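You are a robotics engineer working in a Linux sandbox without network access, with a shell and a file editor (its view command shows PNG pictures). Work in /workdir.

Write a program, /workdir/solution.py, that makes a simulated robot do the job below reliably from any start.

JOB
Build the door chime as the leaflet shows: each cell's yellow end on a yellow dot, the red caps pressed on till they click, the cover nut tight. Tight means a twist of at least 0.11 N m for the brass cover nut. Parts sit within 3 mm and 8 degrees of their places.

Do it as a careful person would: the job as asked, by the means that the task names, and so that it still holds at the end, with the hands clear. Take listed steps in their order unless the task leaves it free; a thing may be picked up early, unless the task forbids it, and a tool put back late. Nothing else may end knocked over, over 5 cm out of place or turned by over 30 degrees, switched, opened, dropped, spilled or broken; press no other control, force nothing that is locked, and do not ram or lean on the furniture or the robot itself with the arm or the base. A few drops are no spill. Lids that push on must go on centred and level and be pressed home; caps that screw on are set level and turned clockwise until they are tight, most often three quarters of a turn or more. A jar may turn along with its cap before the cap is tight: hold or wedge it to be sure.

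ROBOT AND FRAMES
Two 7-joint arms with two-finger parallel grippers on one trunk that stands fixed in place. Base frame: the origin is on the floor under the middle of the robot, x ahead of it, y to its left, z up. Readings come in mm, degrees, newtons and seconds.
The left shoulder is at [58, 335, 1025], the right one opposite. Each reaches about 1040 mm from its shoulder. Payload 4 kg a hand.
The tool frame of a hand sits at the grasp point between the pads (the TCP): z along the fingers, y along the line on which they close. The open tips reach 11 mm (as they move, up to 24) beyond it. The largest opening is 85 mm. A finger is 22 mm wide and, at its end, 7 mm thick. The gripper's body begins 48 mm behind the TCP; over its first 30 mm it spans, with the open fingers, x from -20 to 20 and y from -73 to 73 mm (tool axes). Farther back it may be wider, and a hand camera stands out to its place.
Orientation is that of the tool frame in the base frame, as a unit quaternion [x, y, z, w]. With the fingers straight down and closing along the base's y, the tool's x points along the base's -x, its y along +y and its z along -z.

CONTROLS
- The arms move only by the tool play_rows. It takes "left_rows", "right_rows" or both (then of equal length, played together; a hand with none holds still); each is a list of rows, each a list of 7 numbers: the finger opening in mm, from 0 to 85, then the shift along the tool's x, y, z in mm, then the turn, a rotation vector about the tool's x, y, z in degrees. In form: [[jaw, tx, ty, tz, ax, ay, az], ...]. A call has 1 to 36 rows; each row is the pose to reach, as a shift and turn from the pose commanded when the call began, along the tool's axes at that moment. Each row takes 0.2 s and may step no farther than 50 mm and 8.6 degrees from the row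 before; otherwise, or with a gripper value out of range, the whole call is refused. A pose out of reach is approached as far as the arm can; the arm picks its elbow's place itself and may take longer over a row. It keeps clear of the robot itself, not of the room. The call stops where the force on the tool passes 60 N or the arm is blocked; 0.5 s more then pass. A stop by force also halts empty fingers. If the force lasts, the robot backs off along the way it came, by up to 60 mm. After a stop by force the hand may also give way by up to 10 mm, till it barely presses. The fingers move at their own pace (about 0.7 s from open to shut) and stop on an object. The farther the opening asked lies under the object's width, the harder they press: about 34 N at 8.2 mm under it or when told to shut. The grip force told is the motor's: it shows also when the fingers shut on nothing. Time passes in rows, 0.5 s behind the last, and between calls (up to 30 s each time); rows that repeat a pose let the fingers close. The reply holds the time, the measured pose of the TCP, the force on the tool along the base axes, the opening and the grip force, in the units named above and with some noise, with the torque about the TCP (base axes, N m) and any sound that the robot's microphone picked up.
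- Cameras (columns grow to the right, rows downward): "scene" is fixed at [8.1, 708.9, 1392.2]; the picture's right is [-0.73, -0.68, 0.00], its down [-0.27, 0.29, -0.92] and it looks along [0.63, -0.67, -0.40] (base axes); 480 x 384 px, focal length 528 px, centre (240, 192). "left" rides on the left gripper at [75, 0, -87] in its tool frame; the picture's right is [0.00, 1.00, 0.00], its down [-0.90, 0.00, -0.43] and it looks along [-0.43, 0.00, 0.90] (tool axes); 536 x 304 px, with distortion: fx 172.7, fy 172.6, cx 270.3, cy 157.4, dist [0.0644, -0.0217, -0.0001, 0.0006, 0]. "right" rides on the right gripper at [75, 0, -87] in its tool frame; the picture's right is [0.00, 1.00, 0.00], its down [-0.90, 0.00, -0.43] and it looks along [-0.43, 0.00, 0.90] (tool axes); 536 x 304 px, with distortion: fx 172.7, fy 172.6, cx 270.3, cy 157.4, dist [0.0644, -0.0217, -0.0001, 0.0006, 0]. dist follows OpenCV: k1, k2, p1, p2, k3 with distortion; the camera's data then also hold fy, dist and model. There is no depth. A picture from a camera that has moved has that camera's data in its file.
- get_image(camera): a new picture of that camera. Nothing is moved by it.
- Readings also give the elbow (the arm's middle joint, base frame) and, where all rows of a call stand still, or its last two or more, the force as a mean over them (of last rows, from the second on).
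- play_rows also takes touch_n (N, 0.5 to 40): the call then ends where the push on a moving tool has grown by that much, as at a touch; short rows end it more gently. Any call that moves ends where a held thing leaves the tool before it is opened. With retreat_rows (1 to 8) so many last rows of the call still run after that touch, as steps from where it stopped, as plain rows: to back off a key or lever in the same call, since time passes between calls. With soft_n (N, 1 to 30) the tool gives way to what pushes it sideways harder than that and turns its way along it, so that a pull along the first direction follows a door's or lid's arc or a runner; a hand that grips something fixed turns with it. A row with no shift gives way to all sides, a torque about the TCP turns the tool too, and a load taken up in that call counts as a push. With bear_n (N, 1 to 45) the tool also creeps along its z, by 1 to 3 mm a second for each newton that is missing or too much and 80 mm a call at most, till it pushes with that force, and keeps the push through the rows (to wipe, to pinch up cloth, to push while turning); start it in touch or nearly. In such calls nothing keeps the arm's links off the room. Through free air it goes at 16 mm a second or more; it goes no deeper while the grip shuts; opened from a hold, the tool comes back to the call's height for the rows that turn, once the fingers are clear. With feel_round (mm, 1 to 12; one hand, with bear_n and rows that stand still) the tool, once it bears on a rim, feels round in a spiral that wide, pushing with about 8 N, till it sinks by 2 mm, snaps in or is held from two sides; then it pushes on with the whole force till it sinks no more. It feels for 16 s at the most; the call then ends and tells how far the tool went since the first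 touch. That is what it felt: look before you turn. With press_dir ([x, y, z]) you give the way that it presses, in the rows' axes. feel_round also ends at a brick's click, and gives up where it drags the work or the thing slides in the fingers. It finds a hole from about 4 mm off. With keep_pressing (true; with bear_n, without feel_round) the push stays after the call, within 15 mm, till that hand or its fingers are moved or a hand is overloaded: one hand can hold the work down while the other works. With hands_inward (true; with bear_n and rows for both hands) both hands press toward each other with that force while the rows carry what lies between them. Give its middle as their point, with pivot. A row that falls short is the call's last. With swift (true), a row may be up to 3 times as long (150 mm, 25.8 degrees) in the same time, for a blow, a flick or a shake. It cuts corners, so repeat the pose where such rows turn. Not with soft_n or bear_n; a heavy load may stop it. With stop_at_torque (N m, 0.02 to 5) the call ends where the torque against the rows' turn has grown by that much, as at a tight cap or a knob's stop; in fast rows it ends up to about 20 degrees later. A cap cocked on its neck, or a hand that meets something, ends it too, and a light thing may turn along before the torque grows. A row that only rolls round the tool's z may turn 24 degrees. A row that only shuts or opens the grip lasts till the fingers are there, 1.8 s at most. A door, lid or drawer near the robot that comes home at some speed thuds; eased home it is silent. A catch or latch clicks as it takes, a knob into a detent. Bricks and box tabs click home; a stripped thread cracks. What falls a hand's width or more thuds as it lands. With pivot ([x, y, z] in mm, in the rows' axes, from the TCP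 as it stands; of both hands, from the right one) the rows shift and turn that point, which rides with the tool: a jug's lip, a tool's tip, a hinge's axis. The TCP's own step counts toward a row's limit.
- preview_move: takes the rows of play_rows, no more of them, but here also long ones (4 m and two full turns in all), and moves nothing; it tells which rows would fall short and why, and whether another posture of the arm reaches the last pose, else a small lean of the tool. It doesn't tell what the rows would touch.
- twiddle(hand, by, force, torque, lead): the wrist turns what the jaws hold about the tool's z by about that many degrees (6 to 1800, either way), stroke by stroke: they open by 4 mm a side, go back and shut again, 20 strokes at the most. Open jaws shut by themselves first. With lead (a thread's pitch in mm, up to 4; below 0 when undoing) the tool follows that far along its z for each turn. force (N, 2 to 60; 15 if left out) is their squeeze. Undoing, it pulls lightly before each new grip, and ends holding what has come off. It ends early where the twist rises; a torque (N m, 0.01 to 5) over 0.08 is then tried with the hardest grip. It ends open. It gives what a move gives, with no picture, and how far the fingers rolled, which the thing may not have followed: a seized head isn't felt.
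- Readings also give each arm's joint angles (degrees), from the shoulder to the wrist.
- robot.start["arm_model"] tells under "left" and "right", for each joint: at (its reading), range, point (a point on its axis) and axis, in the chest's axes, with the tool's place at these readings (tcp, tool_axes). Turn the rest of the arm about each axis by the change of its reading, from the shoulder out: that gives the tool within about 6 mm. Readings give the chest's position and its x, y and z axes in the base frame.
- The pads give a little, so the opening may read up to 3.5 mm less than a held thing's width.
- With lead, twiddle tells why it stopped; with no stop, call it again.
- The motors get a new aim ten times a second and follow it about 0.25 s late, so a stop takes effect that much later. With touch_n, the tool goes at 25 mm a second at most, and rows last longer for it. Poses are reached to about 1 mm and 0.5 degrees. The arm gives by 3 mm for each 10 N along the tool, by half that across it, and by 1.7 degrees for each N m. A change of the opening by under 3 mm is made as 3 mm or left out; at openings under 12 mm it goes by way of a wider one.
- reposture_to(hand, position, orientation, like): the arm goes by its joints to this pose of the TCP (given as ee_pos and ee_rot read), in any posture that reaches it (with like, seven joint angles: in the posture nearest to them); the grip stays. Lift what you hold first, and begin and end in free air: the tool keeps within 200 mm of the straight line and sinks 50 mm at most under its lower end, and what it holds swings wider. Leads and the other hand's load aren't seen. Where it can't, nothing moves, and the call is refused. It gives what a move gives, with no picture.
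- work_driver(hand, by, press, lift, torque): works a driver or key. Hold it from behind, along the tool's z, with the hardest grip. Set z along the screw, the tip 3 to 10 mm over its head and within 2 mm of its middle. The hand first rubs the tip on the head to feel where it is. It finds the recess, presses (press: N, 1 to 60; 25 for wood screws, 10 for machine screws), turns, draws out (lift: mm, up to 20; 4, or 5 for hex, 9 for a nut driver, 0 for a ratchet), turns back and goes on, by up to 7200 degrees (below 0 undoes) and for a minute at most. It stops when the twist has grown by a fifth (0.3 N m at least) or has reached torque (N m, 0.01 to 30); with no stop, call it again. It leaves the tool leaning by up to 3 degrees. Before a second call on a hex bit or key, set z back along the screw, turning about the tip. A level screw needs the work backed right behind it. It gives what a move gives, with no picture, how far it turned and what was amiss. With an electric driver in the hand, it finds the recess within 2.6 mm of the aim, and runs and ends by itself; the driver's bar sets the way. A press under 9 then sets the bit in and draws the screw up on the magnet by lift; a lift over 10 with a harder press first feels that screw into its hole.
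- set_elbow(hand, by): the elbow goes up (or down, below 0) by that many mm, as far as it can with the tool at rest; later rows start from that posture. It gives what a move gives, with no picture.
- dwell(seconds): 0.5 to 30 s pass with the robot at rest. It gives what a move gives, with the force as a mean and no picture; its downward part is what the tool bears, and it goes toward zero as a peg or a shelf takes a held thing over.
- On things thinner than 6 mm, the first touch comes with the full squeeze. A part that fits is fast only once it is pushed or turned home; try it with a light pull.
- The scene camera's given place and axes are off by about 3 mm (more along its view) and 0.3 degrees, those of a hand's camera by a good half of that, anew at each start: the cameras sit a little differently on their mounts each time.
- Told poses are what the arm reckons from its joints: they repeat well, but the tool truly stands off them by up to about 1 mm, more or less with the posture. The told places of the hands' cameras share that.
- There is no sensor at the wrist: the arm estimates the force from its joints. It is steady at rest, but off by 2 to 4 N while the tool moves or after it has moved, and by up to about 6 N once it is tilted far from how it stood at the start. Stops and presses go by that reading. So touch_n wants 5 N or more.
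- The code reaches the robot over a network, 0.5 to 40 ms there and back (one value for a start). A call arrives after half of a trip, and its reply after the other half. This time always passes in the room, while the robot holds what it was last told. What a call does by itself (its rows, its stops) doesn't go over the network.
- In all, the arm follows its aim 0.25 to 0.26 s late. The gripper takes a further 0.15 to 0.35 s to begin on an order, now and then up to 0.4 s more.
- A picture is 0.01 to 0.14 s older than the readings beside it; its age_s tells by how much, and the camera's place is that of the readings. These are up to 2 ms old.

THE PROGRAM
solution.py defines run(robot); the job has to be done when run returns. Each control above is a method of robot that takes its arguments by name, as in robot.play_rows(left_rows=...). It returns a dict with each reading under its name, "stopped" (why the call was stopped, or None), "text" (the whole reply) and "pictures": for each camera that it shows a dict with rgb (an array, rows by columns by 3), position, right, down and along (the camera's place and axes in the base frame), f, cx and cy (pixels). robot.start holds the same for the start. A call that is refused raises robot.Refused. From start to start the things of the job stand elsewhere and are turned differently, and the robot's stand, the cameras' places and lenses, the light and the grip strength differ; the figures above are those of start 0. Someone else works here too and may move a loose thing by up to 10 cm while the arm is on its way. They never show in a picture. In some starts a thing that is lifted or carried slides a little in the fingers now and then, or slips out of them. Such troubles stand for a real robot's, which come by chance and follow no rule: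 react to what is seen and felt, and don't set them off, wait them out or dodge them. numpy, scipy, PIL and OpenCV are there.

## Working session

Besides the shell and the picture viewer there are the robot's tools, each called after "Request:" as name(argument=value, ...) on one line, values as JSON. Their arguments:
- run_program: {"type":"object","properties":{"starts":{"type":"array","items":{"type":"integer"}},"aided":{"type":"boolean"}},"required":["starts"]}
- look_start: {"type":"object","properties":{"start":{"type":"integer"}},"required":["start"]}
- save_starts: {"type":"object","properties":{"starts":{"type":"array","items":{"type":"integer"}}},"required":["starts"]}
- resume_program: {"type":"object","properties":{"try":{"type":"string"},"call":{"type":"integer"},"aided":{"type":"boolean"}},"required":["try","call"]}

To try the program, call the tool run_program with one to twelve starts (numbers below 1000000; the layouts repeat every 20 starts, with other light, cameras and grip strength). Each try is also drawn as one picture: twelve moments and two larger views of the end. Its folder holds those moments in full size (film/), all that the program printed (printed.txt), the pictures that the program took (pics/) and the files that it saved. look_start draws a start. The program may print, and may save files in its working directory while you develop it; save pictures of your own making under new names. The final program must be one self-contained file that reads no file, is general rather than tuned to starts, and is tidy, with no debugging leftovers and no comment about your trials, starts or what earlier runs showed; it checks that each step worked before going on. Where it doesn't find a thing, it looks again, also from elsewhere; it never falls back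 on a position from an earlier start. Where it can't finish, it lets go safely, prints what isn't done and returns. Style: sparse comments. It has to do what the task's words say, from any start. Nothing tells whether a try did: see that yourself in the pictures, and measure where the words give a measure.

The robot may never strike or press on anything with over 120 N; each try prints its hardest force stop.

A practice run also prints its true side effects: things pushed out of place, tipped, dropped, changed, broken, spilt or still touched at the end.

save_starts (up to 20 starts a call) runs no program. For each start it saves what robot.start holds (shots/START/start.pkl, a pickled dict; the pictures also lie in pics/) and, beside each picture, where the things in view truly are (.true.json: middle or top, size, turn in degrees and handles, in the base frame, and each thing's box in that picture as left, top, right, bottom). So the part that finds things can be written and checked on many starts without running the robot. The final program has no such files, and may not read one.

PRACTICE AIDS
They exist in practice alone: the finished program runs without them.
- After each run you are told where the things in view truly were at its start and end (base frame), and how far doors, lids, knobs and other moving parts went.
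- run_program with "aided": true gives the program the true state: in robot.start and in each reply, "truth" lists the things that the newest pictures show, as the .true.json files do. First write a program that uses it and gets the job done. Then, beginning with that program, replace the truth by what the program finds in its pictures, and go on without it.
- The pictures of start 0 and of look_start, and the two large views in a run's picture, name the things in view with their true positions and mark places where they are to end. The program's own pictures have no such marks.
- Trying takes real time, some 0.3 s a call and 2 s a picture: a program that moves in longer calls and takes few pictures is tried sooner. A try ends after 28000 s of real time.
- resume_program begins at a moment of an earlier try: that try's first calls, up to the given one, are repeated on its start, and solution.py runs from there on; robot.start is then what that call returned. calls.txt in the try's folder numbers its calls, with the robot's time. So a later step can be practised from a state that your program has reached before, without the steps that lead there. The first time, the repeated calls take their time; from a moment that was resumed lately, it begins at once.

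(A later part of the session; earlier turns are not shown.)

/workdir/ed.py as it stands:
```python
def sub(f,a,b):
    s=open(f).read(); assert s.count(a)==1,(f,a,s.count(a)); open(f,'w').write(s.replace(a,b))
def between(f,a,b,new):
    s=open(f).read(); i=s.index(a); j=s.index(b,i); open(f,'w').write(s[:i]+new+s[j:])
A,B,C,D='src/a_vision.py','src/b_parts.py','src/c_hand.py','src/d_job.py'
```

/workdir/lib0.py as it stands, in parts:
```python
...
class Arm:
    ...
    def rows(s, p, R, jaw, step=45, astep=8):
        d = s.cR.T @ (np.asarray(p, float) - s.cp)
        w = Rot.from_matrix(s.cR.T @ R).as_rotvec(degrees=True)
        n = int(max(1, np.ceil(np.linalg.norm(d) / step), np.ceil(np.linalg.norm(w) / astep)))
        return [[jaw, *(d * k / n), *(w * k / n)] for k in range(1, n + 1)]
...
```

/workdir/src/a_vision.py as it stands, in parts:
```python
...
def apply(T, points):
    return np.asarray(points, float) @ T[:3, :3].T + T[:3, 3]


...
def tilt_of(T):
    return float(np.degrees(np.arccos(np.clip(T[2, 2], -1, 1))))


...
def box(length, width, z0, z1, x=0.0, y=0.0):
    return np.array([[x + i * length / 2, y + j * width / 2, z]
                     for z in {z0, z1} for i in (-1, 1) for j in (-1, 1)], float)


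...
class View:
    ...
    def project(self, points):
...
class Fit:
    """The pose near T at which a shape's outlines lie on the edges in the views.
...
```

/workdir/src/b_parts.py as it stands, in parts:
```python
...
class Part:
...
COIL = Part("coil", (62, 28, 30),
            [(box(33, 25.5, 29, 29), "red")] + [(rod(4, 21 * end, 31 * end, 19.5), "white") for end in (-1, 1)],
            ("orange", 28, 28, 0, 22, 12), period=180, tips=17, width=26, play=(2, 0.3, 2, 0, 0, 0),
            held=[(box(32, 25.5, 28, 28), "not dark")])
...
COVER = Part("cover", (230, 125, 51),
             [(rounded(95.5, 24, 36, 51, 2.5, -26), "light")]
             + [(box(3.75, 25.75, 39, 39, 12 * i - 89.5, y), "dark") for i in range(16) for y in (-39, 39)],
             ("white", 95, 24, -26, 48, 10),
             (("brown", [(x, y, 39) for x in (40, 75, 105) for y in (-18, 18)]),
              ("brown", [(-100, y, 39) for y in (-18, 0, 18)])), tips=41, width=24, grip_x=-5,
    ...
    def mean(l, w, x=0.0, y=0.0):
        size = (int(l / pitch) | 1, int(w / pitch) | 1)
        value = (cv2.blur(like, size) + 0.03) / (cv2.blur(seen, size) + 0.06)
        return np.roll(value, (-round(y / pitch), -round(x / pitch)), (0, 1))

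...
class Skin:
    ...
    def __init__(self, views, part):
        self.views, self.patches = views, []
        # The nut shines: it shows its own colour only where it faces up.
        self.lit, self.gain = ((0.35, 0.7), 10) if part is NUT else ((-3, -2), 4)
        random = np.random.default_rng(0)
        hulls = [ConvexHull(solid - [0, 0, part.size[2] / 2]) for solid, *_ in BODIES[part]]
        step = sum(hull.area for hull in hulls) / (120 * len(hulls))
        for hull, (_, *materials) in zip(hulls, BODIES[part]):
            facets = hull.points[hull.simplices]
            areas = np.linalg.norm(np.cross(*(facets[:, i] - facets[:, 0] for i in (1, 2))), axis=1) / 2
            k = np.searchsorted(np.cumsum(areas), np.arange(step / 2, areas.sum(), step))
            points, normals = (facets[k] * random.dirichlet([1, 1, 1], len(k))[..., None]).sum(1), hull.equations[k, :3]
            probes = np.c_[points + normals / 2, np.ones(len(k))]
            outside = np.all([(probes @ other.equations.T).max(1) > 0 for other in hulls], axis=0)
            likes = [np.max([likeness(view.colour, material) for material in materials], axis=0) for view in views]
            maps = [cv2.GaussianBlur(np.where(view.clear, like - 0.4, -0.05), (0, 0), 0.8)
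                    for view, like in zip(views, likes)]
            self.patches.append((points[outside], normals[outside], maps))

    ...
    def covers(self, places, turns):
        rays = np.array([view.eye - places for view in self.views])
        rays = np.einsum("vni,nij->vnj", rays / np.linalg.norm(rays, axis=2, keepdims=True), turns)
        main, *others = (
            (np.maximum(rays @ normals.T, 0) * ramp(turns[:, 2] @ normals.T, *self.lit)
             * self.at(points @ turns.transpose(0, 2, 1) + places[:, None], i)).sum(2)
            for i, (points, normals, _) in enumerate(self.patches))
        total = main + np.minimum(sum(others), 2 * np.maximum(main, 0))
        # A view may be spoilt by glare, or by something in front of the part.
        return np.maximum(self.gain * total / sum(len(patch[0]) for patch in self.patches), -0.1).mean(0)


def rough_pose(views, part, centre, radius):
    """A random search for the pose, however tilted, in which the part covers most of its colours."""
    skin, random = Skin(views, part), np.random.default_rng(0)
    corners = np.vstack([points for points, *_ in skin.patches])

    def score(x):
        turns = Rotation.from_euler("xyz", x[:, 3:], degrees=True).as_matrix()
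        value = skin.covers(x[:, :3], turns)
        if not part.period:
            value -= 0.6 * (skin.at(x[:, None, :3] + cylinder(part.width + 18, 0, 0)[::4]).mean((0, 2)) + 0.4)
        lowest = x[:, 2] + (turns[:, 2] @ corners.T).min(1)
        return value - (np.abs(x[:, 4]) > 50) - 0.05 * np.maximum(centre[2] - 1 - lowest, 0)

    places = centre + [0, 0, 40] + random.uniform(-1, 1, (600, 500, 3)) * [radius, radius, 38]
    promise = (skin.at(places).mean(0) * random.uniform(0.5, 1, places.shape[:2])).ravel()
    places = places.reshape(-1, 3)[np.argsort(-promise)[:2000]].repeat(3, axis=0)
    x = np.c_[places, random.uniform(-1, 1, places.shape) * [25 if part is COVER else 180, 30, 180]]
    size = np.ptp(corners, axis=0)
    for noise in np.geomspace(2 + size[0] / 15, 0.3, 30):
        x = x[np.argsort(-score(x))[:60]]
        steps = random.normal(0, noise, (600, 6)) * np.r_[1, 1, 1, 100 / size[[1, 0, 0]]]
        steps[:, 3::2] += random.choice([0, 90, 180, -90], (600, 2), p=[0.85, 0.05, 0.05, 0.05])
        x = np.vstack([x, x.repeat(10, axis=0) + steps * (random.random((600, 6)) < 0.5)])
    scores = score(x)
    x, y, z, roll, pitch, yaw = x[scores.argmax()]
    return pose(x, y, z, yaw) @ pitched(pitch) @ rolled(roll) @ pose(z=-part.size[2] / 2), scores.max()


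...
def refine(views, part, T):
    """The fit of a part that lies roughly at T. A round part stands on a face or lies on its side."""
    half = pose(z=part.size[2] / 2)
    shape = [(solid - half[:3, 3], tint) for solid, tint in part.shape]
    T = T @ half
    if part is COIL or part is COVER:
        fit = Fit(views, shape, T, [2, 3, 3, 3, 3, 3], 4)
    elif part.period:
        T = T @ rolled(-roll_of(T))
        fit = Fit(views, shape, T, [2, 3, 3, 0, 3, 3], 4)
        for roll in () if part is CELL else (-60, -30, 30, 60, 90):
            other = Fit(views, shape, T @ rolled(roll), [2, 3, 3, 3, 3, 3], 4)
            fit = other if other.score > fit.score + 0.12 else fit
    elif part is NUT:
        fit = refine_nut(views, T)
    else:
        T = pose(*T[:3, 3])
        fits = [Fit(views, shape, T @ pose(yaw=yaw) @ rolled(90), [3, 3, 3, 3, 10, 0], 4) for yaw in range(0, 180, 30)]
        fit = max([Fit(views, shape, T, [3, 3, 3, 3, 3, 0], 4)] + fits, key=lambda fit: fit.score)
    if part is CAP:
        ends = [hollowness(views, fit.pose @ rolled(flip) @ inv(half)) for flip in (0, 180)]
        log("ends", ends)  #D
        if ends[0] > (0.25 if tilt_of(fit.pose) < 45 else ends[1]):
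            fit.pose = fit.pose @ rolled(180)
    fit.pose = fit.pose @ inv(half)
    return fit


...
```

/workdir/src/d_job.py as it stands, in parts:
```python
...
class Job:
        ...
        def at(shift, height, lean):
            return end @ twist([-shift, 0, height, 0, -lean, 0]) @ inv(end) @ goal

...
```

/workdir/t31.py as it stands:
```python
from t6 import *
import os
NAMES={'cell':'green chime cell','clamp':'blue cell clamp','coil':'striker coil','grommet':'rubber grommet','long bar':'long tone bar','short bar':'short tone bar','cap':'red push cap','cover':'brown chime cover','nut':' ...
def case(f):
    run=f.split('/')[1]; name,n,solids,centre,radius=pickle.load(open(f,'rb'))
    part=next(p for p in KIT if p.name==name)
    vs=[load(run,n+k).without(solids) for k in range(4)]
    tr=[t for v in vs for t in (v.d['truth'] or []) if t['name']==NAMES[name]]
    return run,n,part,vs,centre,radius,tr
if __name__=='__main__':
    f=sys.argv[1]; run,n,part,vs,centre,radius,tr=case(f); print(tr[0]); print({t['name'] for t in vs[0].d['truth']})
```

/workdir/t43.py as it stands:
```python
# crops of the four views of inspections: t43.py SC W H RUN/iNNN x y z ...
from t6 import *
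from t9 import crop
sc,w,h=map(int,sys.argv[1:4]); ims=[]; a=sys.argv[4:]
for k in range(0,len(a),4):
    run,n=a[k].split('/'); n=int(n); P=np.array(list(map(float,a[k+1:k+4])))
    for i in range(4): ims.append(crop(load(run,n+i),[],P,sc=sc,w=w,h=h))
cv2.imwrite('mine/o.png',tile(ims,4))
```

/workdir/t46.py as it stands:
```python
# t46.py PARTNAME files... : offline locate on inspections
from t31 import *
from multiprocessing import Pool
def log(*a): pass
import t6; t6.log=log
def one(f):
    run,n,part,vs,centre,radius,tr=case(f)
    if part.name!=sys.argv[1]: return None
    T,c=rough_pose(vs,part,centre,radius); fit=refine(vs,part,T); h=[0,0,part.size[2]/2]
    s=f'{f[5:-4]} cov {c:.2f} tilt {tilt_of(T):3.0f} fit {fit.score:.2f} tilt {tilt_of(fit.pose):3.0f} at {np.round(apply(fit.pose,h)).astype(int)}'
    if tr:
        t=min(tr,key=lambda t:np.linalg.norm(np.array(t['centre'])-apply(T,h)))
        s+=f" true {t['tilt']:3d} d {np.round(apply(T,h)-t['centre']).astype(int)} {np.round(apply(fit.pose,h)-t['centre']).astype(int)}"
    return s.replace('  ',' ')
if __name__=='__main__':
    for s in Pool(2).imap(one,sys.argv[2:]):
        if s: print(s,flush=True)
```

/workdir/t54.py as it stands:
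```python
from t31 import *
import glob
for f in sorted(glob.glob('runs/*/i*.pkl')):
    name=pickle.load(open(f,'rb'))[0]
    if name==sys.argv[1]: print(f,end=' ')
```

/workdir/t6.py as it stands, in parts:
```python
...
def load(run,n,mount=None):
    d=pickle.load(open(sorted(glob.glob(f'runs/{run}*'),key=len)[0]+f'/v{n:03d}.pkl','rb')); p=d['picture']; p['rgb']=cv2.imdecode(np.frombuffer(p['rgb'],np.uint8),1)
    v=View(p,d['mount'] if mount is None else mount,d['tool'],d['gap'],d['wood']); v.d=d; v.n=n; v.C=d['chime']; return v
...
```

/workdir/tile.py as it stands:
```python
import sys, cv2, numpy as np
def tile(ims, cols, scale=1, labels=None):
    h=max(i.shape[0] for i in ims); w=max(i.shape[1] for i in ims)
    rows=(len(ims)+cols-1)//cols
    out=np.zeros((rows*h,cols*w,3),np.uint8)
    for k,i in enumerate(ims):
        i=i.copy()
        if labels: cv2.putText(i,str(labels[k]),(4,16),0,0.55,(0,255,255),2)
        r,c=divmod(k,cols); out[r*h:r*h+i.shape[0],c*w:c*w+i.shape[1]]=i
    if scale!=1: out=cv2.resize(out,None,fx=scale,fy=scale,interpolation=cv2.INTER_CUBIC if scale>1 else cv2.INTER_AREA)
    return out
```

View /workdir/mine/o.png

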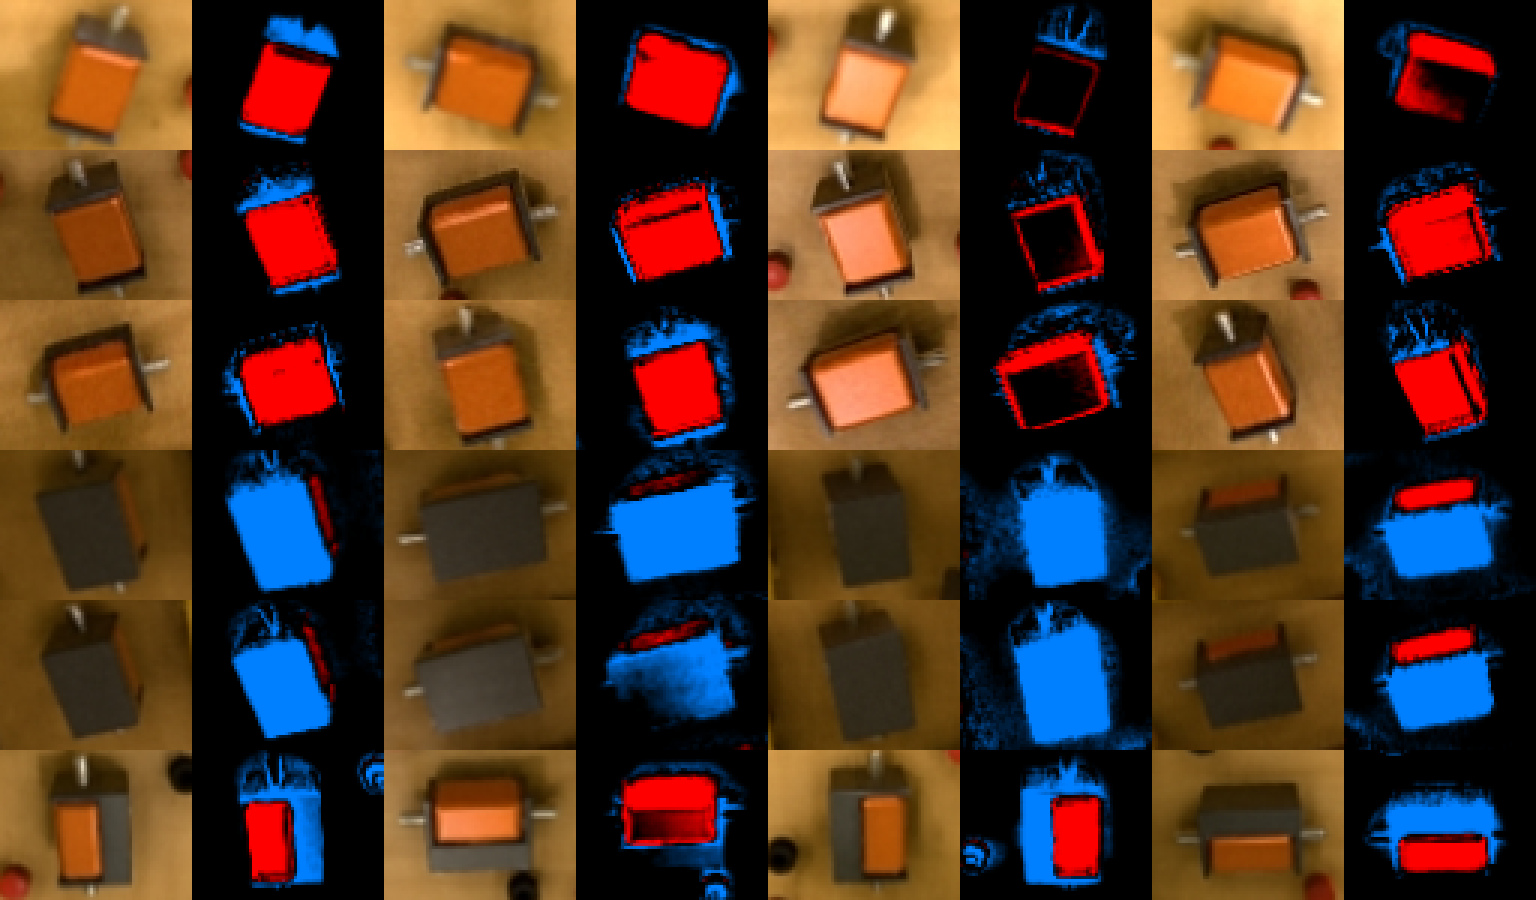

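```bash
cd /workdir && cp -r src src_031 && python3 - <<'E'
from ed import *
sub(B,"""        total = main + np.minimum(sum(others), 2 * np.maximum(main, 0))
""","""        # Other materials count only as far as the main one shows; an upturned coil shows little of it.
        total = main + np.minimum(sum(others), np.maximum(10 * main.max(0) if self.part is COIL else 2 * main, 0))
""")
sub(B,"self.views, self.patches = views, []","self.views, self.part, self.patches = views, part, []")
sub(B,"""    promise = (skin.at(places).mean(0) * random.uniform(0.5, 1, places.shape[:2])).ravel()
""","""    shown = skin.at(places)
    if part is COIL:
        shown = np.maximum(shown, skin.at(places, 1)) + shown.max(0)
    promise = (shown.mean(0) * random.uniform(0.5, 1, places.shape[:2])).ravel()
""")
sub(B,"""    if part is COIL or part is COVER:
        fit = Fit(views, shape, T, [2, 3, 3, 3, 3, 3], 4)
""","""    if part is COIL and tilt_of(T) > 135:
        shape[0] = box(40, 28, -15, -15), "dark"
    if part is COIL or part is COVER:
        fit = Fit(views, shape, T, [2, 3, 3, 3, 3, 3], 4)
""")
E
time python3 t46.py coil $(cat coil_cases.txt) > coil_new.txt; paste <(cut -d' ' -f1-3 coil_base.txt) <(cut -d' ' -f3- coil_new.txt) | cut -c1-130 | awk 'NR<8 || NR>18'
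```

```text
023_start3/i030 cov 0.32	0.32 tilt 25 fit 0.55 tilt 26 at [ 479 -215 924] true 22 d [ 0 1 -1] [-1 1 0]
023_start3/i034 cov 0.32	0.32 tilt 21 fit 0.56 tilt 25 at [ 479 -215 924] true 22 d [-1 -1 -1] [-1 1 0]
023_start3/i038 cov 0.31	0.31 tilt 19 fit 0.56 tilt 22 at [ 478 -219 923] true 19 d [ 0 0 -1] [-1 0 0]
023_start3/i042 cov 0.18	0.18 tilt  2 fit 0.54 tilt  1 at [ 479 -221 919] true  0 d [0 0 0] [ 0 0 -1]
023_start3/i046 cov 0.16	0.16 tilt  6 fit 0.54 tilt  4 at [377 -37 918] true  0 d [-1 -2 1] [-1 -1 -2]
023_start3/i050 cov 0.17	0.17 tilt 10 fit 0.55 tilt  3 at [376 -36 919] true  0 d [ 1 -1 1] [ 0 0 -1]
023_start4/i082 cov 0.42	0.42 tilt 69 fit 0.39 tilt 61 at [ 513 -204 932] true 58 d [ 4 1 -2] [2 0 0]
023_start7/i045 cov 0.15	0.15 tilt  4 fit 0.57 tilt  2 at [ 602 -274 919] true  0 d [1 1 0] [ 1 1 -1]
023_start7/i051 cov 0.16	0.16 tilt  5 fit 0.56 tilt  4 at [ 603 -274 919] true  0 d [0 1 0] [ 1 1 -1]
023_start9/i030 cov 0.36	0.36 tilt 94 fit 0.40 tilt 91 at [ 511 -246 919] true 90 d [ 1 -2 -1] [ 1 -1 0]
023_start9/i034 cov 0.26	0.26 tilt 94 fit 0.43 tilt 94 at [ 510 -246 919] true 90 d [ 1 -2 -1] [ 0 -1 0]
023_start9/i045 cov 0.26	0.27 tilt 93 fit 0.45 tilt 99 at [ 510 -246 919] true 90 d [ 1 -2 -1] [ 0 -1 0]
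023_start9/i055 cov 0.28	0.29 tilt 91 fit 0.43 tilt 92 at [ 510 -246 920] true 90 d [ 0 -2 0] [ 0 -1 1]
024_start0/i043 cov 0.28	0.28 tilt 93 fit 0.43 tilt 96 at [ 696 -163 919] true 90 d [0 3 0] [0 2 0]
024_start0/i047 cov 0.30	0.30 tilt 88 fit 0.49 tilt 91 at [ 696 -164 919] true 90 d [0 1 0] [0 1 0]
024_start0/i051 cov 0.25	0.26 tilt 89 fit 0.46 tilt 91 at [517 142 921] true 90 d [ 0 1 -1] [0 2 2]
024_start0/i055 cov 0.23	0.23 tilt  2 fit 0.58 tilt  3 at [513 153 919] true  0 d [ 0 0 -1] [ 0 1 -1]
024_start3/i035 cov 0.31	0.32 tilt 26 fit 0.49 tilt 25 at [ 498 -211 923] true 27 d [ 0 2 -1] [-1 1 -1]
024_start3/i039 cov 0.32	0.32 tilt 23 fit 0.50 tilt 25 at [ 498 -211 923] true 27 d [ 0 0 -1] [-1 1 -1]
024_start3/i043 cov 0.15	0.15 tilt  1 fit 0.47 tilt  3 at [ 377 -187 918] true  0 d [ 1 0 -1] [ 0 0 -2]
024_start8/i040 cov 0.26	0.30 tilt 21 fit 0.24 tilt 19 at [ 525 -128 928] true 23 d [ 5 6 -9] [ 3 4 -7]
024_start8/i053 cov 0.40	0.40 tilt 22 fit 0.44 tilt 12 at [ 520 -128 935] true 23 d [ 0 5 -6] [-2 4 0]
024_start8/i057 cov 0.35	0.35 tilt 19 fit 0.51 tilt 21 at [ 524 -131 935] true 23 d [ 3 0 -2] [2 1 0]
024_start8/i061 cov 0.17	0.17 tilt  7 fit 0.48 tilt  4 at [ 431 -162 918] true  0 d [2 0 1] [ 2 1 -2]
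024_start9/i030 cov 0.34	0.35 tilt 77 fit 0.44 tilt 75 at [ 476 -276 922] true 72 d [-2 -2 -2] [-2 -1 -1]
024_start9/i034 cov 0.35	0.35 tilt 69 fit 0.47 tilt 69 at [ 476 -275 923] true 72 d [-1 -1 -1] [-2 0 0]
024_start9/i038 cov 0.23	0.23 tilt 89 fit 0.50 tilt 92 at [328 114 920] true 90 d [ 0 -1 0] [-1 -1 1]
024_start9/i042 cov 0.20	0.20 tilt  0 fit 0.64 tilt  5 at [330 90 919] true  0 d [ 1 -1 -1] [-1 -1 -1]
031_start0/i043 cov -0.00	0.37 tilt 176 fit 0.56 tilt 179 at [ 654 -238 919]
031_start0/i056 cov 0.00	0.00 tilt 113 fit 0.14 tilt 113 at [ 373 -33 1015]
031_start0/i060 cov 0.00	-0.00 tilt 108 fit 0.07 tilt 108 at [ 388  46 1006]
031_start0/i064 cov 0.21	0.38 tilt 177 fit 0.56 tilt 179 at [ 655 -239 919]
031_start0/i068 cov 0.06	0.28 tilt 176 fit 0.48 tilt 179 at [ 654 -238 919]
031_start0/i072 cov -0.00	-0.00 tilt 87 fit 0.11 tilt 88 at [373 143 985]
031_start0/i076 cov -0.00	0.26 tilt 179 fit 0.46 tilt 177 at [ 655 -238 919]
031_start0/i089 cov 0.00	0.15 tilt 174 fit 0.55 tilt 179 at [ 654 -238 920]
031_start0/i093 cov 0.00	-0.00 tilt 114 fit 0.11 tilt 114 at [ 382  89 1011]
031_start0/i097 cov -0.00	0.33 tilt 178 fit 0.60 tilt 176 at [ 655 -239 919]
031_start0/i101 cov -0.00	-0.00 tilt 96 fit 0.15 tilt 96 at [ 393 100 1000]
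031_start0/i105 cov 0.00	0.25 tilt 180 fit 0.49 tilt 176 at [ 655 -238 919]
031_start0/i118 cov 0.00	-0.00 tilt 90 fit 0.09 tilt 91 at [ 376  -5 1007]
031_start0/i122 cov -0.00	-0.00 tilt 115 fit 0.04 tilt 115 at [375 72 991]
031_start0/i126 cov 0.00	0.22 tilt 176 fit 0.55 tilt 177 at [ 655 -238 919]
031_start0/i130 cov -0.00	0.00 tilt 108 fit 0.09 tilt 108 at [ 378 202 1003]
031_start0/i134 cov -0.00	0.33 tilt 179 fit 0.56 tilt 177 at [ 655 -238 919]
031_start3/i030 cov 0.25	0.25 tilt 17 fit 0.58 tilt 17 at [ 519 -180 930] true 17 d [-1 -1 -2] [-1 -1 -1]
031_start3/i034 cov 0.15	0.15 tilt  4 fit 0.57 tilt  2 at [439 114 919] true  0 d [ 0 -1 0] [ 0 -1 -1]
031_start4/i045 cov 0.28	0.28 tilt 90 fit 0.45 tilt 95 at [ 496 -275 919] true 90 d [0 0 0] [0 1 0]
031_start4/i049 cov 0.17	0.17 tilt  0 fit 0.56 tilt  2 at [403 97 919] true  0 d [ 1 -2 -1] [ 0 0 -1]
031_start5/i073 cov 0.36	0.36 tilt  9 fit 0.46 tilt 11 at [ 465 -164 930] true 12 d [ 2 0 -4] [ 0 0 -2]
031_start5/i077 cov 0.30	0.30 tilt 10 fit 0.51 tilt 14 at [ 465 -165 930] true 12 d [ 2 -2 -5] [ 0 -1 -2]
031_start5/i081 cov 0.09	0.09 tilt  0 fit 0.57 tilt  3 at [367 140 918] true  0 d [ 0 0 -1] [-1 0 -2]
031_start8/i035 cov 0.31	0.38 tilt 116 fit 0.39 tilt 118 at [ 520 -160 925] true 124 d [ 1 0 -2] [2 0 0]
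031_start8/i039 cov 0.23	0.23 tilt 88 fit 0.42 tilt 95 at [472 140 920] true 90 d [1 0 0] [-1 0 1]
031_start8/i043 cov 0.20	0.20 tilt  0 fit 0.58 tilt  3 at [ 447 -181 919] true  0 d [1 0 0] [ 1 0 -1]
real	1m52.523s
user	3m37.471s
sys	0m4.778s
```

```bash
cd /workdir && grep -n 'STEP long' runs/031_start4/log.txt; awk '/STEP long/{p=1} p' runs/031_start4/log.txt | head -90 | grep -v ' view ' | sed -E 's/ j [-0-9 ]+ spl [-0-9]+//' | cut -c1-190; ls runs/031_start4/i*
```

```text
518:[ 819 c381] STEP long bar
[ 819 c381] STEP long bar
[ 819 c381] plan long bar right 6.45 [250.09  32.24  12.  ] [  0.    0.   22.5   0.    0.  180. ]
[ 822 c382]     r at [250.57  32.45  61.7 ] yaw -103 tilt 0.3 err [ 0.47  0.22 -0.3 ] F [1.6 1.3 1.1] gap 29.6 0.1  
[ 823 c383] seen [-4.2  -0.39 -0.    0.   -0.   -0.39] [0.7159533073929961]
[ 824 c384]     r at [254.07  31.55  43.5 ] yaw -104 tilt 0.3 err [-0.2  -0.09 -0.5 ] F [1.1 2.  1.5] gap 29.6 0.0  
[ 824 c385]     r at [254.17  31.65  34.5 ] yaw -104 tilt 0.3 err [-0.1   0.01 -0.  ] F [3.6 1.5 1.8] gap 29.6 0.0 {'touch_n': 7} 
[ 827 c386]     r at [254.17  31.55  34.6 ] yaw -104 tilt 0.3 err [-0.05 -0.09  0.1 ] F [3.6 1.5 2.1] gap 20.0 21.2  
[ 828 c387]     r at [253.87  31.45  46.2 ] yaw -104 tilt 0.3 err [-0.32 -0.15 -0.35] F [2.1 1.1 0.4] gap 20.0 22.2  
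[ 832 c388]     r at [79.66  8.89 97.7 ] yaw -94 tilt 0.3 err [79.66  8.89 -2.3 ] F [1.2 1.5 0.8] gap 10.7 0.0  stopped in row 10 (right hand): the held thing left the tool; the commanded po
[ 832 c388] SLIPPED long bar
[ 835 c389]     r at [ 75.46  -5.3  147.3 ] yaw -14 tilt 0.0 err [-0.46  0.33 -0.2 ] F [ 2.7 -0.1 -1.6] gap 85.3 0.0  
[ 838 c391]     r at [ 64.86  12.6  147.8 ] yaw -104 tilt 0.3 err [-0.27 -0.04  0.3 ] F [ 1.3 -1.2  1.6] gap 85.3 0.0  
[ 841 c393]     r at [ 83.87  23.09 147.2 ] yaw 166 tilt 0.2 err [ 0.46 -0.33 -0.3 ] F [0.9 0.7 0.7] gap 85.3 0.1  
[ 844 c395]     r at [ 94.56   5.39 147.5 ] yaw 75 tilt 0.3 err [ 0.37  0.24 -0.  ] F [1.  1.2 1.5] gap 85.3 0.1  
[ 845 c396] chime [ 0.17 -0.26  0.08] 0.99 216 [0.11 0.07 0.05] -0.21
[ 846 c396] located long bar 0.48 0.38 282 [ 505.61 -274.84  926.27] 3.34
[ 848 c397]     r at [151.83  25.93 147.6 ] yaw 68 tilt 0.3 err [ 0.3  -0.03  0.1 ] F [2.8 1.1 1.6] gap 85.3 0.2  
[ 851 c399]     r at [142.46  45.24 147.7 ] yaw 158 tilt 0.0 err [-0.93 -0.3   0.2 ] F [ 2.5  1.1 -0.6] gap 85.3 0.1  
[ 854 c401]     r at [123.95  36.97 147.6 ] yaw -112 tilt 0.1 err [ 0.15 -0.42  0.1 ] F [ 2.8 -0.2  1.3] gap 85.3 0.0  
[ 857 c403]     r at [131.92  17.86 147.9 ] yaw -22 tilt 0.1 err [-0.03  0.05  0.4 ] F [ 0.6 -0.3  1.8] gap 85.3 0.0  
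[ 859 c404] located long bar 0.56 0.42 313 [ 505.39 -273.84  929.3 ] 5.71
[ 859 c404] resting 10.3 5.71 9.45 0.3 False 0.0
[ 859 c404] RETRIEVE long bar 3.06 20 2.01 -1.5 0 4.03 0.0 [136.58  31.45  22.29   0.1    5.71  -1.98]
[ 863 c405]     r at [139.04  31.15  71.8 ] yaw -92 tilt 5.6 err [ 0.22 -0.22 -0.41] F [0.3 0.3 1. ] gap 27.5 0.0  
[ 864 c406]     r at [139.54  31.15  53.9 ] yaw -92 tilt 5.6 err [ 0.72 -0.22 -0.31] F [ 1.3  0.8 -0.1] gap 27.5 0.0  
[ 865 c407]     r at [138.44  31.95  45.  ] yaw -92 tilt 5.6 err [-0.38  0.58  0.32] F [0.6 0.7 0.5] gap 27.5 0.1 {'touch_n': 7} 
[ 869 c408]     r at [138.44  32.05  46.  ] yaw -92 tilt 5.5 err [-0.19  0.39  1.16] F [0.3 2.2 2.8] gap 11.3 0.8  
[ 871 c409]     r at [138.34  31.45  45.3 ] yaw -92 tilt 5.6 err [-0.2  -0.41 -0.12] F [0.8 0.9 0.8] gap 28.7 0.1  
[ 872 c410]     r at [138.74  31.65  69.  ] yaw -92 tilt 5.6 err [ 0.3  -0.   -0.39] F [ 0.   2.9 -0.6] gap 28.7 0.1  
[ 874 c411]     r at [133.12  18.06 147.5 ] yaw -23 tilt 0.1 err [ 0.13  0.26 -0.  ] F [1.9 1.1 0.1] gap 84.7 0.0  
[ 877 c413]     r at [124.85  37.27 146.9 ] yaw -112 tilt 0.2 err [-0.04 -0.13 -0.6 ] F [1.4 1.1 0.6] gap 84.7 0.1  
[ 880 c415]     r at [144.06  45.54 147.4 ] yaw 158 tilt 0.1 err [-0.43  0.04 -0.1 ] F [0.2 0.1 1.3] gap 84.7 0.1  
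[ 884 c417]     r at [153.33  25.73 147.6 ] yaw 67 tilt 0.4 err [ 0.74 -0.17  0.1 ] F [-0.3  0.9  1. ] gap 84.7 0.0  
[ 885 c418] located long bar 0.49 0.42 320 [ 504.78 -273.77  930.79] 6.25
[ 885 c418] resting 11.79 6.25 -10.32 0.31 False 109.71
[ 886 c418] RETRIEVE long bar 5.19 20 2.02 -1.5 20 4.1 0.0 [136.49  30.84  23.75   0.14   6.24  -2.63]
[ 891 c419]     r at [157.84  28.92 117.1 ] yaw -123 tilt 5.0 err [-0.06 -0.28  0.47] F [2.3 1.6 1.4] gap 27.3 0.0  
[ 892 c420]     r at [158.54  29.02  70.8 ] yaw -93 tilt 6.3 err [-0.25 -0.8  -0.75] F [1.  1.1 0.5] gap 27.3 0.1  
[ 893 c421]     r at [158.74  30.32  53.2 ] yaw -93 tilt 6.3 err [-0.05  0.5  -0.35] F [0.8 1.4 0.1] gap 27.3 0.2  
[ 894 c422]     r at [159.04  29.92  44.5 ] yaw -93 tilt 6.3 err [0.25 0.1  0.55] F [1.6 1.3 0.5] gap 26.7 0.1 {'touch_n': 7} 
[ 900 c423]     r at [159.14  29.82  44.3 ] yaw -93 tilt 6.3 err [ 0.22 -0.05  0.07] F [0.2 2.5 0.2] gap 10.7 0.1  
[ 905 c424]     r at [159.14  29.82  44.3 ] yaw -93 tilt 6.3 err [ 0.11 -0.03  0.04] F [0.2 2.4 0.1] gap 28.7 0.1  
[ 908 c425]     r at [158.94  30.02  68.9 ] yaw -93 tilt 6.3 err [-0.14  0.19  0.52] F [ 1.8  0.3 -0.4] gap 28.7 0.0  
[ 911 c426]     r at [152.12  16.63 147.1 ] yaw -25 tilt 0.4 err [-0.46  0.2  -0.4 ] F [ 0.8  1.4 -0.7] gap 85.3 0.0  
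[ 914 c428]     r at [145.55  36.44 147.5 ] yaw -115 tilt 0.3 err [ 0.19  0.06 -0.  ] F [0.5 1.  0.2] gap 85.3 0.0  
[ 917 c430]     r at [165.36  43.71 147.2 ] yaw 155 tilt 0.2 err [ 0.06  0.11 -0.3 ] F [-0.2  1.5 -0.7] gap 85.3 0.1  
[ 920 c432]     r at [172.63  23.89 147.9 ] yaw 65 tilt 0.1 err [0.11 0.24 0.4 ] F [2.1 0.6 0. ] gap 85.3 0.0  
[ 927 c434]     r at [ 73.59  -1.84 136.9 ] yaw -129 tilt 0.5 err [-0.46 -0.43 -0.76] F [1.5 0.9 0.4] gap 85.3 0.1  
[ 930 c435]     r at [ -0.65 -21.32 129.5 ] yaw -3 tilt 0.1 err [ 0.39 -0.72 -0.5 ] F [ 2.1 -1.4 -0.6] gap 85.3 0.1  
[ 932 c437]     r at [168.97 -10.1  130.5 ] yaw -26 tilt 0.3 err [-0.    0.61  0.5 ] F [0.8 0.7 0.5] gap 85.3 0.0  
[ 934 c439]     r at [288.67  -9.9  129.7 ] yaw -43 tilt 0.5 err [-0.3  0.9 -0.3] F [0.3 1.5 0.3] gap 85.3 0.0  
[ 936 c441]     r at [278.2  129.22 180.3 ] yaw -38 tilt 25.0 err [-0.87  0.01  0.3 ] F [-0.1  1.6 -0.3] gap 85.3 0.0  
[ 937 c443]     r at [188.6  129.87 180.  ] yaw -29 tilt 25.1 err [-0.47  0.59 -0.  ] F [0.7 1.2 0.4] gap 85.3 0.1  
[ 939 c444] stock long bar []
[ 942 c445]     r at [310.37 -74.13 200.2 ] yaw -60 tilt 0.1 err [0.49 0.1  0.3 ] F [1.3 0.8 0.3] gap 85.3 0.1  
[ 945 c446]     l at [-170.3   -12.49  130.3 ] yaw -0 tilt 0.3 err [ 0.1  -0.46 -0.4 ] F [-0.5  1.5  0. ] gap 85.3 0.1  
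[ 947 c448]     l at [-340.1  -12.8  130.4] yaw 12 tilt 0.0 err [ 0.3 -0.2 -0.3] F [1.4 0.2 1.4] gap 85.3 0.1  
[ 949 c450]     l at [-420.53  127.41  170.4 ] yaw 25 tilt 24.9 err [ 0.33  0.28 -0.3 ] F [1.2 0.7 0.8] gap 85.3 0.1  
[ 951 c452]     l at [-260.64   87.39  160.5 ] yaw 7 tilt 19.9 err [ 0.09 -0.27 -0.2 ] F [0.3 1.8 0.7] gap 85.3 0.1  
[ 952 c453] stock long bar []
[ 955 c454]     l at [ -0.04 -35.38 147.5 ] yaw 0 tilt 0.2 err [ 0.28  1.08 -0.7 ] F [-1.6 -0.   0.5] gap 85.3 0.0  
[ 958 c456]     l at [ 14.53 -21.05 148.  ] yaw 90 tilt 0.1 err [-0.11  0.38 -0.2 ] F [-0.   0.4  0.5] gap 85.3 0.1  
runs/031_start4/i029.pkl
runs/031_start4/i033.pkl
runs/031_start4/i037.pkl
runs/031_start4/i045.pkl
runs/031_start4/i049.pkl
runs/031_start4/i056.pkl
runs/031_start4/i060.pkl
runs/031_start4/i064.pkl
runs/031_start4/i077.pkl
runs/031_start4/i081.pkl
runs/031_start4/i085.pkl
runs/031_start4/i089.pkl
runs/031_start4/i102.pkl
runs/031_start4/i106.pkl
runs/031_start4/i110.pkl
runs/031_start4/i114.pkl
runs/031_start4/i118.pkl
runs/031_start4/i131.pkl
runs/031_start4/i135.pkl
runs/031_start4/i139.pkl
runs/031_start4/i143.pkl
runs/031_start4/i147.pkl
runs/031_start4/i151.pkl
runs/031_start4/i164.pkl
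runs/031_start4/i168.pkl
runs/031_start4/i172.pkl
runs/031_start4/i176.pkl
runs/031_start4/i180.pkl
```

```bash
cd /workdir && python3 t43.py 2 190 170 031_start4/81 505 -274 925 031_start4/89 505 -274 925 && python3 t46.py "long bar" runs/031_start4/i0{77,81,85,89}.pkl runs/031_start4/i1{02,10,14}.pkl
```

```text
031_start4/i077 cov 0.48 tilt 174 fit 0.38 tilt  3 at [ 506 -275 926] true 35 d [ -1 -14 -15] [ 1 -3 -5]
031_start4/i081 cov 0.56 tilt 174 fit 0.42 tilt  6 at [ 505 -274 929] true 35 d [-1 -3 -8] [ 0 -2 -2]
031_start4/i085 cov 0.49 tilt 138 fit 0.42 tilt  6 at [ 505 -274 931] true 39 d [ 1 4 -8] [ 1 -2 0]
031_start4/i089 cov 0.03 tilt 93 fit 0.50 tilt 54 at [ 499 -271 930] true 60 d [-3 9 -1] [-2 2 -2]
031_start4/i102 cov 0.09 tilt 100 fit 0.52 tilt 88 at [ 495 -276 940] true 60 d [-5 -1 9] [-6 -3 8]
031_start4/i110 cov 0.10 tilt 104 fit 0.37 tilt 64 at [ 498 -269 932] true 60 d [-2 8 0] [-3 4 0]
031_start4/i114 cov 0.00 tilt 41 fit 0.00 tilt 12 at [ 661  0 1035] true 60 d [160 273 103] [160 273 103]
```

View /workdir/mine/o.png

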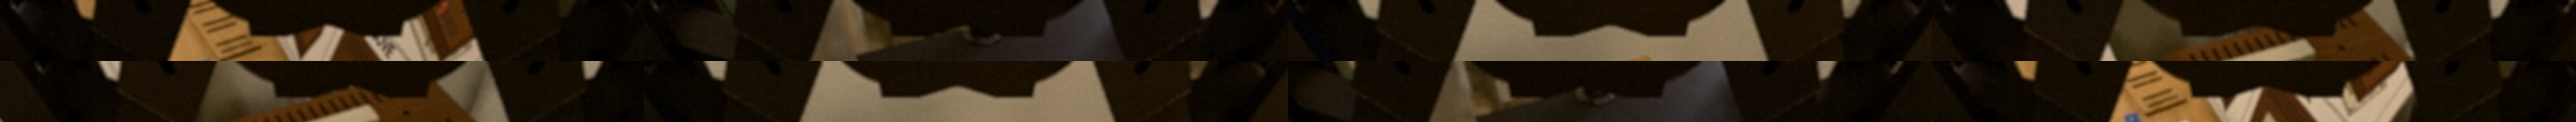

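```bash
cd /workdir && cat t9.py | head -12; cat > t56.py <<'E'
from t6 import *
sc,w,h=map(int,sys.argv[1:4]); a=sys.argv[4:]; rows=[]
for k in range(0,len(a),4):
    run,n=a[k].split('/'); P=np.array(list(map(float,a[k+1:k+4]))); ims=[]
    for i in range(4):
        v=load(run,int(n)+i); px=v.project(P)
        M=np.float32([[sc,0,sc*(w/2-px[0])],[0,sc,sc*(h/2-px[1])]])
        ims.append(cv2.warpAffine(v.rgb[...,::-1].astype(np.uint8),M,(sc*w,sc*h),flags=cv2.INTER_CUBIC)[::-1,::-1])
    rows.append(np.hstack(ims))
cv2.imwrite('mine/o.png',np.vstack(rows))
E
python3 t56.py 2 190 170 031_start4/81 505 -274 925 031_start4/89 505 -274 925
```

```text
from t6 import *
def crop(v,items,P,sc=4,w=60,h=45):
    im=draw(v,items,sc)[::-1,::-1]; u,r=((v.project(P)+.5)*sc).astype(int); u=np.clip(u,w*sc,im.shape[1]-w*sc); r=np.clip(r,h*sc,im.shape[0]-h*sc)
    return np.ascontiguousarray(im[r-h*sc:r+h*sc,u-w*sc:u+w*sc][::-1,::-1])
if __name__=='__main__':
  ims=[]
  for run,n,part,c in [('007_start14',17,CELL,(626,150)),('007_start14',15,CELL,(626,150)),('007_start6',17,CELL,(460,250)),('007_start14',9,COVER,(783,-325)),('007_start14',7,COVER,(783,-325)),('007_start14',9,COIL,(660,-245)),('007_start14',8,COIL,(660,-245)),('007_start6',9,COIL,(520,-225)),('007_start14',9,NUT,(660,-380)),('007_start14',8,NUT,(660,-380)),('007_start6',6,NUT,(332,-52)),('007_start6',2,NUT,(332,-52))]:
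    v=load(run,n); cs=candidates(v,part,np.r_[c,905.+part.rests[0]],100 if part is CELL else 40); items=[]
    for T in cs:
        f=lying([v],part,T,4); m=[round(share(v,a,apply(T,p)),2) for a,p in part.marks]
        print(run,n,part.name,T[:2,3],round(yaw_of(T)),m,'->',f.pose[:2,3],round(yaw_of(f.pose)),round(f.score,2))
        if all(x>.4 for x in m): items.append((part.shape,f.pose))
```

View /workdir/mine/o.png

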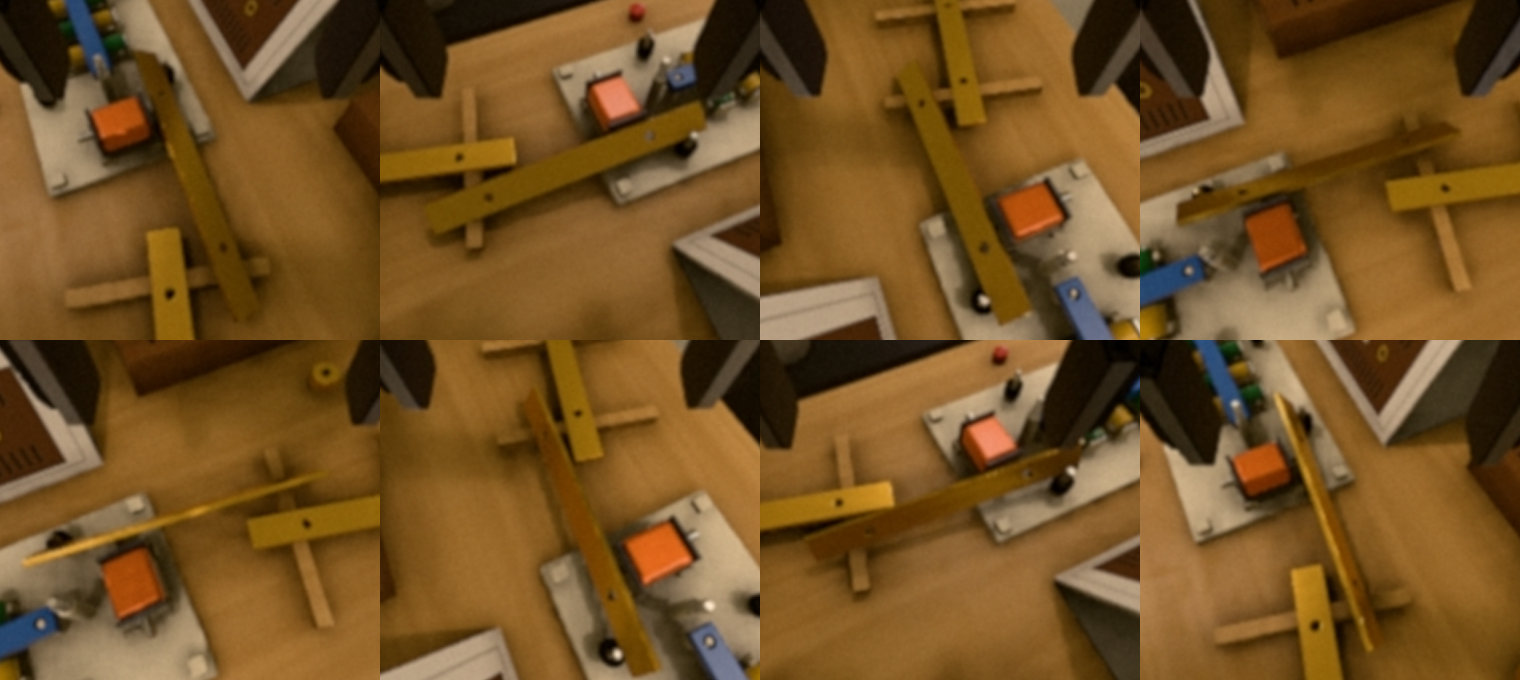

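```bash
cd /workdir && (python3 t54.py "long bar"; python3 t54.py "short bar") > bar_cases.txt; wc -w bar_cases.txt; cat > t57.py <<'E'
from t31 import *
from multiprocessing import Pool
def log(*a): pass
import t6; t6.log=log
def one(f):
    run,n,part,vs,centre,radius,tr=case(f)
    T,c=rough_pose(vs,part,centre,radius); fit=refine(vs,part,T); h=[0,0,part.size[2]/2]
    f90=lambda T: min(tilt_of(T),180-tilt_of(T))
    s=f'{f[5:-4]} {part.name[0]} cov {c:.2f} t{f90(T):3.0f} fit {fit.score:.2f} t{f90(fit.pose):3.0f}'
    if tr:
        t=min(tr,key=lambda t:np.linalg.norm(np.array(t['centre'])-apply(T,h)))
        s+=f" true {min(t['tilt'],180-t['tilt']):3d} d {np.round(apply(fit.pose,h)-t['centre']).astype(int)}"
    else: s+=f' at {np.round(apply(fit.pose,h)).astype(int)}'
    return s.replace('  ',' ')
if __name__=='__main__':
    for s in Pool(2).imap(one,sys.argv[1:]): print(s,flush=True)
E
time python3 t57.py $(cat bar_cases.txt) > bar_base.txt; cat bar_base.txt
```

```text
75 bar_cases.txt
023_start3/i065 l cov 0.82 t 5 fit 0.67 t 2 true 17 d [-1 0 -2]
023_start3/i069 l cov 0.33 t 13 fit 0.86 t 0 true  0 d [-1 0 -1]
023_start3/i074 l cov 0.28 t 4 fit 0.88 t 0 true  0 d [-1 -1 -1]
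023_start7/i088 l cov 0.66 t 22 fit 0.81 t 0 true  1 d [ 1 1 -1]
023_start7/i092 l cov 0.59 t 14 fit 0.75 t 1 true  1 d [ 1 1 -1]
023_start7/i096 l cov 0.30 t 15 fit 0.79 t 1 true  0 d [-1 1 -1]
023_start7/i109 l cov 0.05 t 55 fit 0.53 t 0 true  0 d [ 0 43 -1]
023_start7/i113 l cov 0.28 t 18 fit 0.78 t 0 true  0 d [-1 1 -1]
023_start7/i117 l cov 0.00 t 38 fit 0.00 t 23 true  0 d [ 282 -128 135]
023_start7/i121 l cov 0.27 t 18 fit 0.85 t 0 true  0 d [-1 1 -1]
023_start7/i125 l cov 0.28 t 17 fit 0.81 t 0 true  0 d [-1 1 -1]
023_start7/i129 l cov 0.00 t 51 fit 0.00 t 40 true  0 d [ 279 -552 148]
023_start7/i142 l cov 0.12 t 49 fit 0.68 t 1 true  0 d [-1 2 -1]
023_start7/i146 l cov 0.10 t 11 fit 0.72 t 0 true  0 d [-1 2 -1]
023_start7/i150 l cov 0.00 t 50 fit 0.00 t 23 true  0 d [ 268 -204 163]
023_start7/i154 l cov 0.32 t 13 fit 0.87 t 0 true  0 d [-2 1 -1]
023_start7/i158 l cov 0.25 t 12 fit 0.72 t 0 true  0 d [-1 1 -1]
023_start7/i162 l cov 0.00 t 87 fit 0.00 t 22 true  0 d [ 222 -649 159]
023_start7/i175 l cov 0.00 t 77 fit 0.00 t 29 true  0 d [ 238 -276 169]
023_start7/i179 l cov 0.31 t 12 fit 0.68 t 0 true  0 d [ -1 -15 -1]
023_start7/i183 l cov 0.29 t 15 fit 0.76 t 0 true  0 d [-1 1 -1]
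023_start7/i187 l cov 0.10 t 19 fit 0.79 t 1 true  0 d [-1 3 -1]
023_start7/i191 l cov 0.22 t 1 fit 0.94 t 0 true  0 d [-2 0 -1]
023_start7/i195 l cov 0.29 t 15 fit 0.67 t 0 true  0 d [-1 1 -1]
023_start7/i199 l cov 0.00 t 59 fit 0.00 t 9 true  0 d [ 228 -224 174]
024_start3/i058 l cov 0.35 t 27 fit 0.76 t 24 true 24 d [-1 0 -2]
024_start3/i062 l cov 0.70 t 24 fit 0.82 t 24 true 24 d [-1 0 -2]
024_start3/i066 l cov 0.61 t 4 fit 0.89 t 0 true  0 d [-1 0 -2]
024_start9/i066 l cov 0.85 t 5 fit 0.62 t 7 true 17 d [ 0 0 -2]
024_start9/i070 l cov 0.85 t 11 fit 0.62 t 7 true 17 d [ 0 0 -1]
024_start9/i074 l cov 0.70 t 6 fit 0.66 t 0 true  0 d [-1 0 -2]
031_start3/i049 l cov 0.44 t 26 fit 0.87 t 14 true 14 d [-1 0 -1]
031_start3/i053 l cov 0.71 t 13 fit 0.91 t 14 true 14 d [-1 0 -1]
031_start3/i057 l cov 0.61 t 3 fit 0.88 t 0 true  0 d [ 0 -1 -1]
031_start4/i077 l cov 0.48 t 6 fit 0.38 t 3 true 35 d [ 1 -3 -5]
031_start4/i081 l cov 0.56 t 6 fit 0.42 t 6 true 35 d [ 0 -2 -2]
031_start4/i085 l cov 0.49 t 42 fit 0.42 t 6 true 39 d [ 1 -2 0]
031_start4/i089 l cov 0.03 t 87 fit 0.50 t 54 true 60 d [-2 2 -2]
031_start4/i102 l cov 0.09 t 80 fit 0.52 t 88 true 60 d [-6 -3 8]
031_start4/i106 l cov 0.00 t 63 fit 0.00 t 4 true 60 d [128 447 162]
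031_start4/i110 l cov 0.10 t 76 fit 0.37 t 64 true 60 d [-3 4 0]
031_start4/i114 l cov 0.00 t 41 fit 0.00 t 12 true 60 d [160 273 103]
031_start4/i118 l cov 0.00 t 28 fit 0.00 t 7 true 60 d [154 63 138]
031_start4/i131 l cov 0.12 t 64 fit 0.46 t 65 true 60 d [-5 -5 -1]
031_start4/i135 l cov 0.06 t 76 fit 0.34 t 58 true 60 d [-5 -1 -3]
031_start4/i139 l cov 0.00 t 25 fit 0.00 t 25 true 60 d [151 408 113]
031_start4/i143 l cov 0.05 t 70 fit 0.41 t 39 true 60 d [-1 8 -4]
031_start4/i147 l cov 0.00 t 23 fit 0.00 t 22 true 60 d [146 226 120]
031_start4/i151 l cov 0.00 t 23 fit 0.00 t 10 true 60 d [ -35 -420 127]
031_start4/i164 l cov 0.04 t 70 fit 0.52 t 86 true 60 d [-5 14 7]
031_start4/i168 l cov 0.00 t 57 fit 0.00 t 2 true 60 d [150 193 132]
031_start4/i172 l cov 0.10 t 71 fit 0.46 t 64 true 60 d [ -6 -11 -2]
031_start4/i176 l cov 0.00 t 36 fit 0.00 t 14 true 60 d [179 378 111]
031_start4/i180 l cov 0.00 t 20 fit 0.00 t 12 true 60 d [163 137 106]
031_start5/i105 l cov 0.75 t 12 fit 0.61 t 1 true  0 d [-1 -2 -1]
031_start5/i109 l cov 0.66 t 5 fit 0.63 t 0 true  0 d [ 0 -1 -2]
031_start7/i076 l cov 0.64 t 15 fit 0.76 t 16 true 15 d [ 1 1 -1]
031_start7/i080 l cov 0.73 t 18 fit 0.77 t 16 true 15 d [1 1 0]
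031_start7/i084 l cov 0.59 t 18 fit 0.77 t 1 true  0 d [ 1 1 -1]
023_start3/i081 s cov 0.67 t 15 fit 0.86 t 0 true  0 d [ 0 0 -1]
023_start3/i085 s cov 0.60 t 2 fit 0.84 t 0 true  0 d [ 0 -1 -1]
023_start3/i091 s cov 0.67 t 18 fit 0.46 t 9 true 31 d [ 0 0 -2]
023_start3/i095 s cov 0.41 t 14 fit 0.94 t 0 true  0 d [-1 0 -1]
023_start6/i086 s cov 0.68 t 15 fit 0.79 t 12 true 12 d [ 1 -1 -1]
023_start6/i090 s cov 0.81 t 13 fit 0.79 t 12 true 12 d [ 1 -1 -2]
023_start6/i094 s cov 0.41 t 11 fit 0.66 t 0 true  0 d [ 0 -1 -2]
024_start3/i073 s cov 0.67 t 4 fit 0.92 t 0 true  0 d [-1 0 -1]
024_start3/i077 s cov 0.59 t 2 fit 0.86 t 0 true  0 d [ 0 -1 -1]
030_start55/i042 s cov 0.78 t 9 fit 0.67 t 1 at [ 498 -228 915]
031_start3/i064 s cov 0.72 t 8 fit 0.87 t 0 true  0 d [ 0 -1 -1]
031_start3/i068 s cov 0.59 t 1 fit 0.77 t 0 true  0 d [ 0 0 -1]
031_start6/i081 s cov 0.81 t 12 fit 0.73 t 0 true  0 d [ 1 -2 -2]
031_start6/i085 s cov 0.69 t 14 fit 0.60 t 0 true  0 d [ 1 0 -2]
031_start7/i091 s cov 0.67 t 11 fit 0.80 t 0 true  0 d [ 0 1 -1]
031_start7/i095 s cov 0.51 t 7 fit 0.77 t 0 true  0 d [ 0 1 -1]
real	1m0.739s
user	1m53.601s
sys	0m3.015s
```

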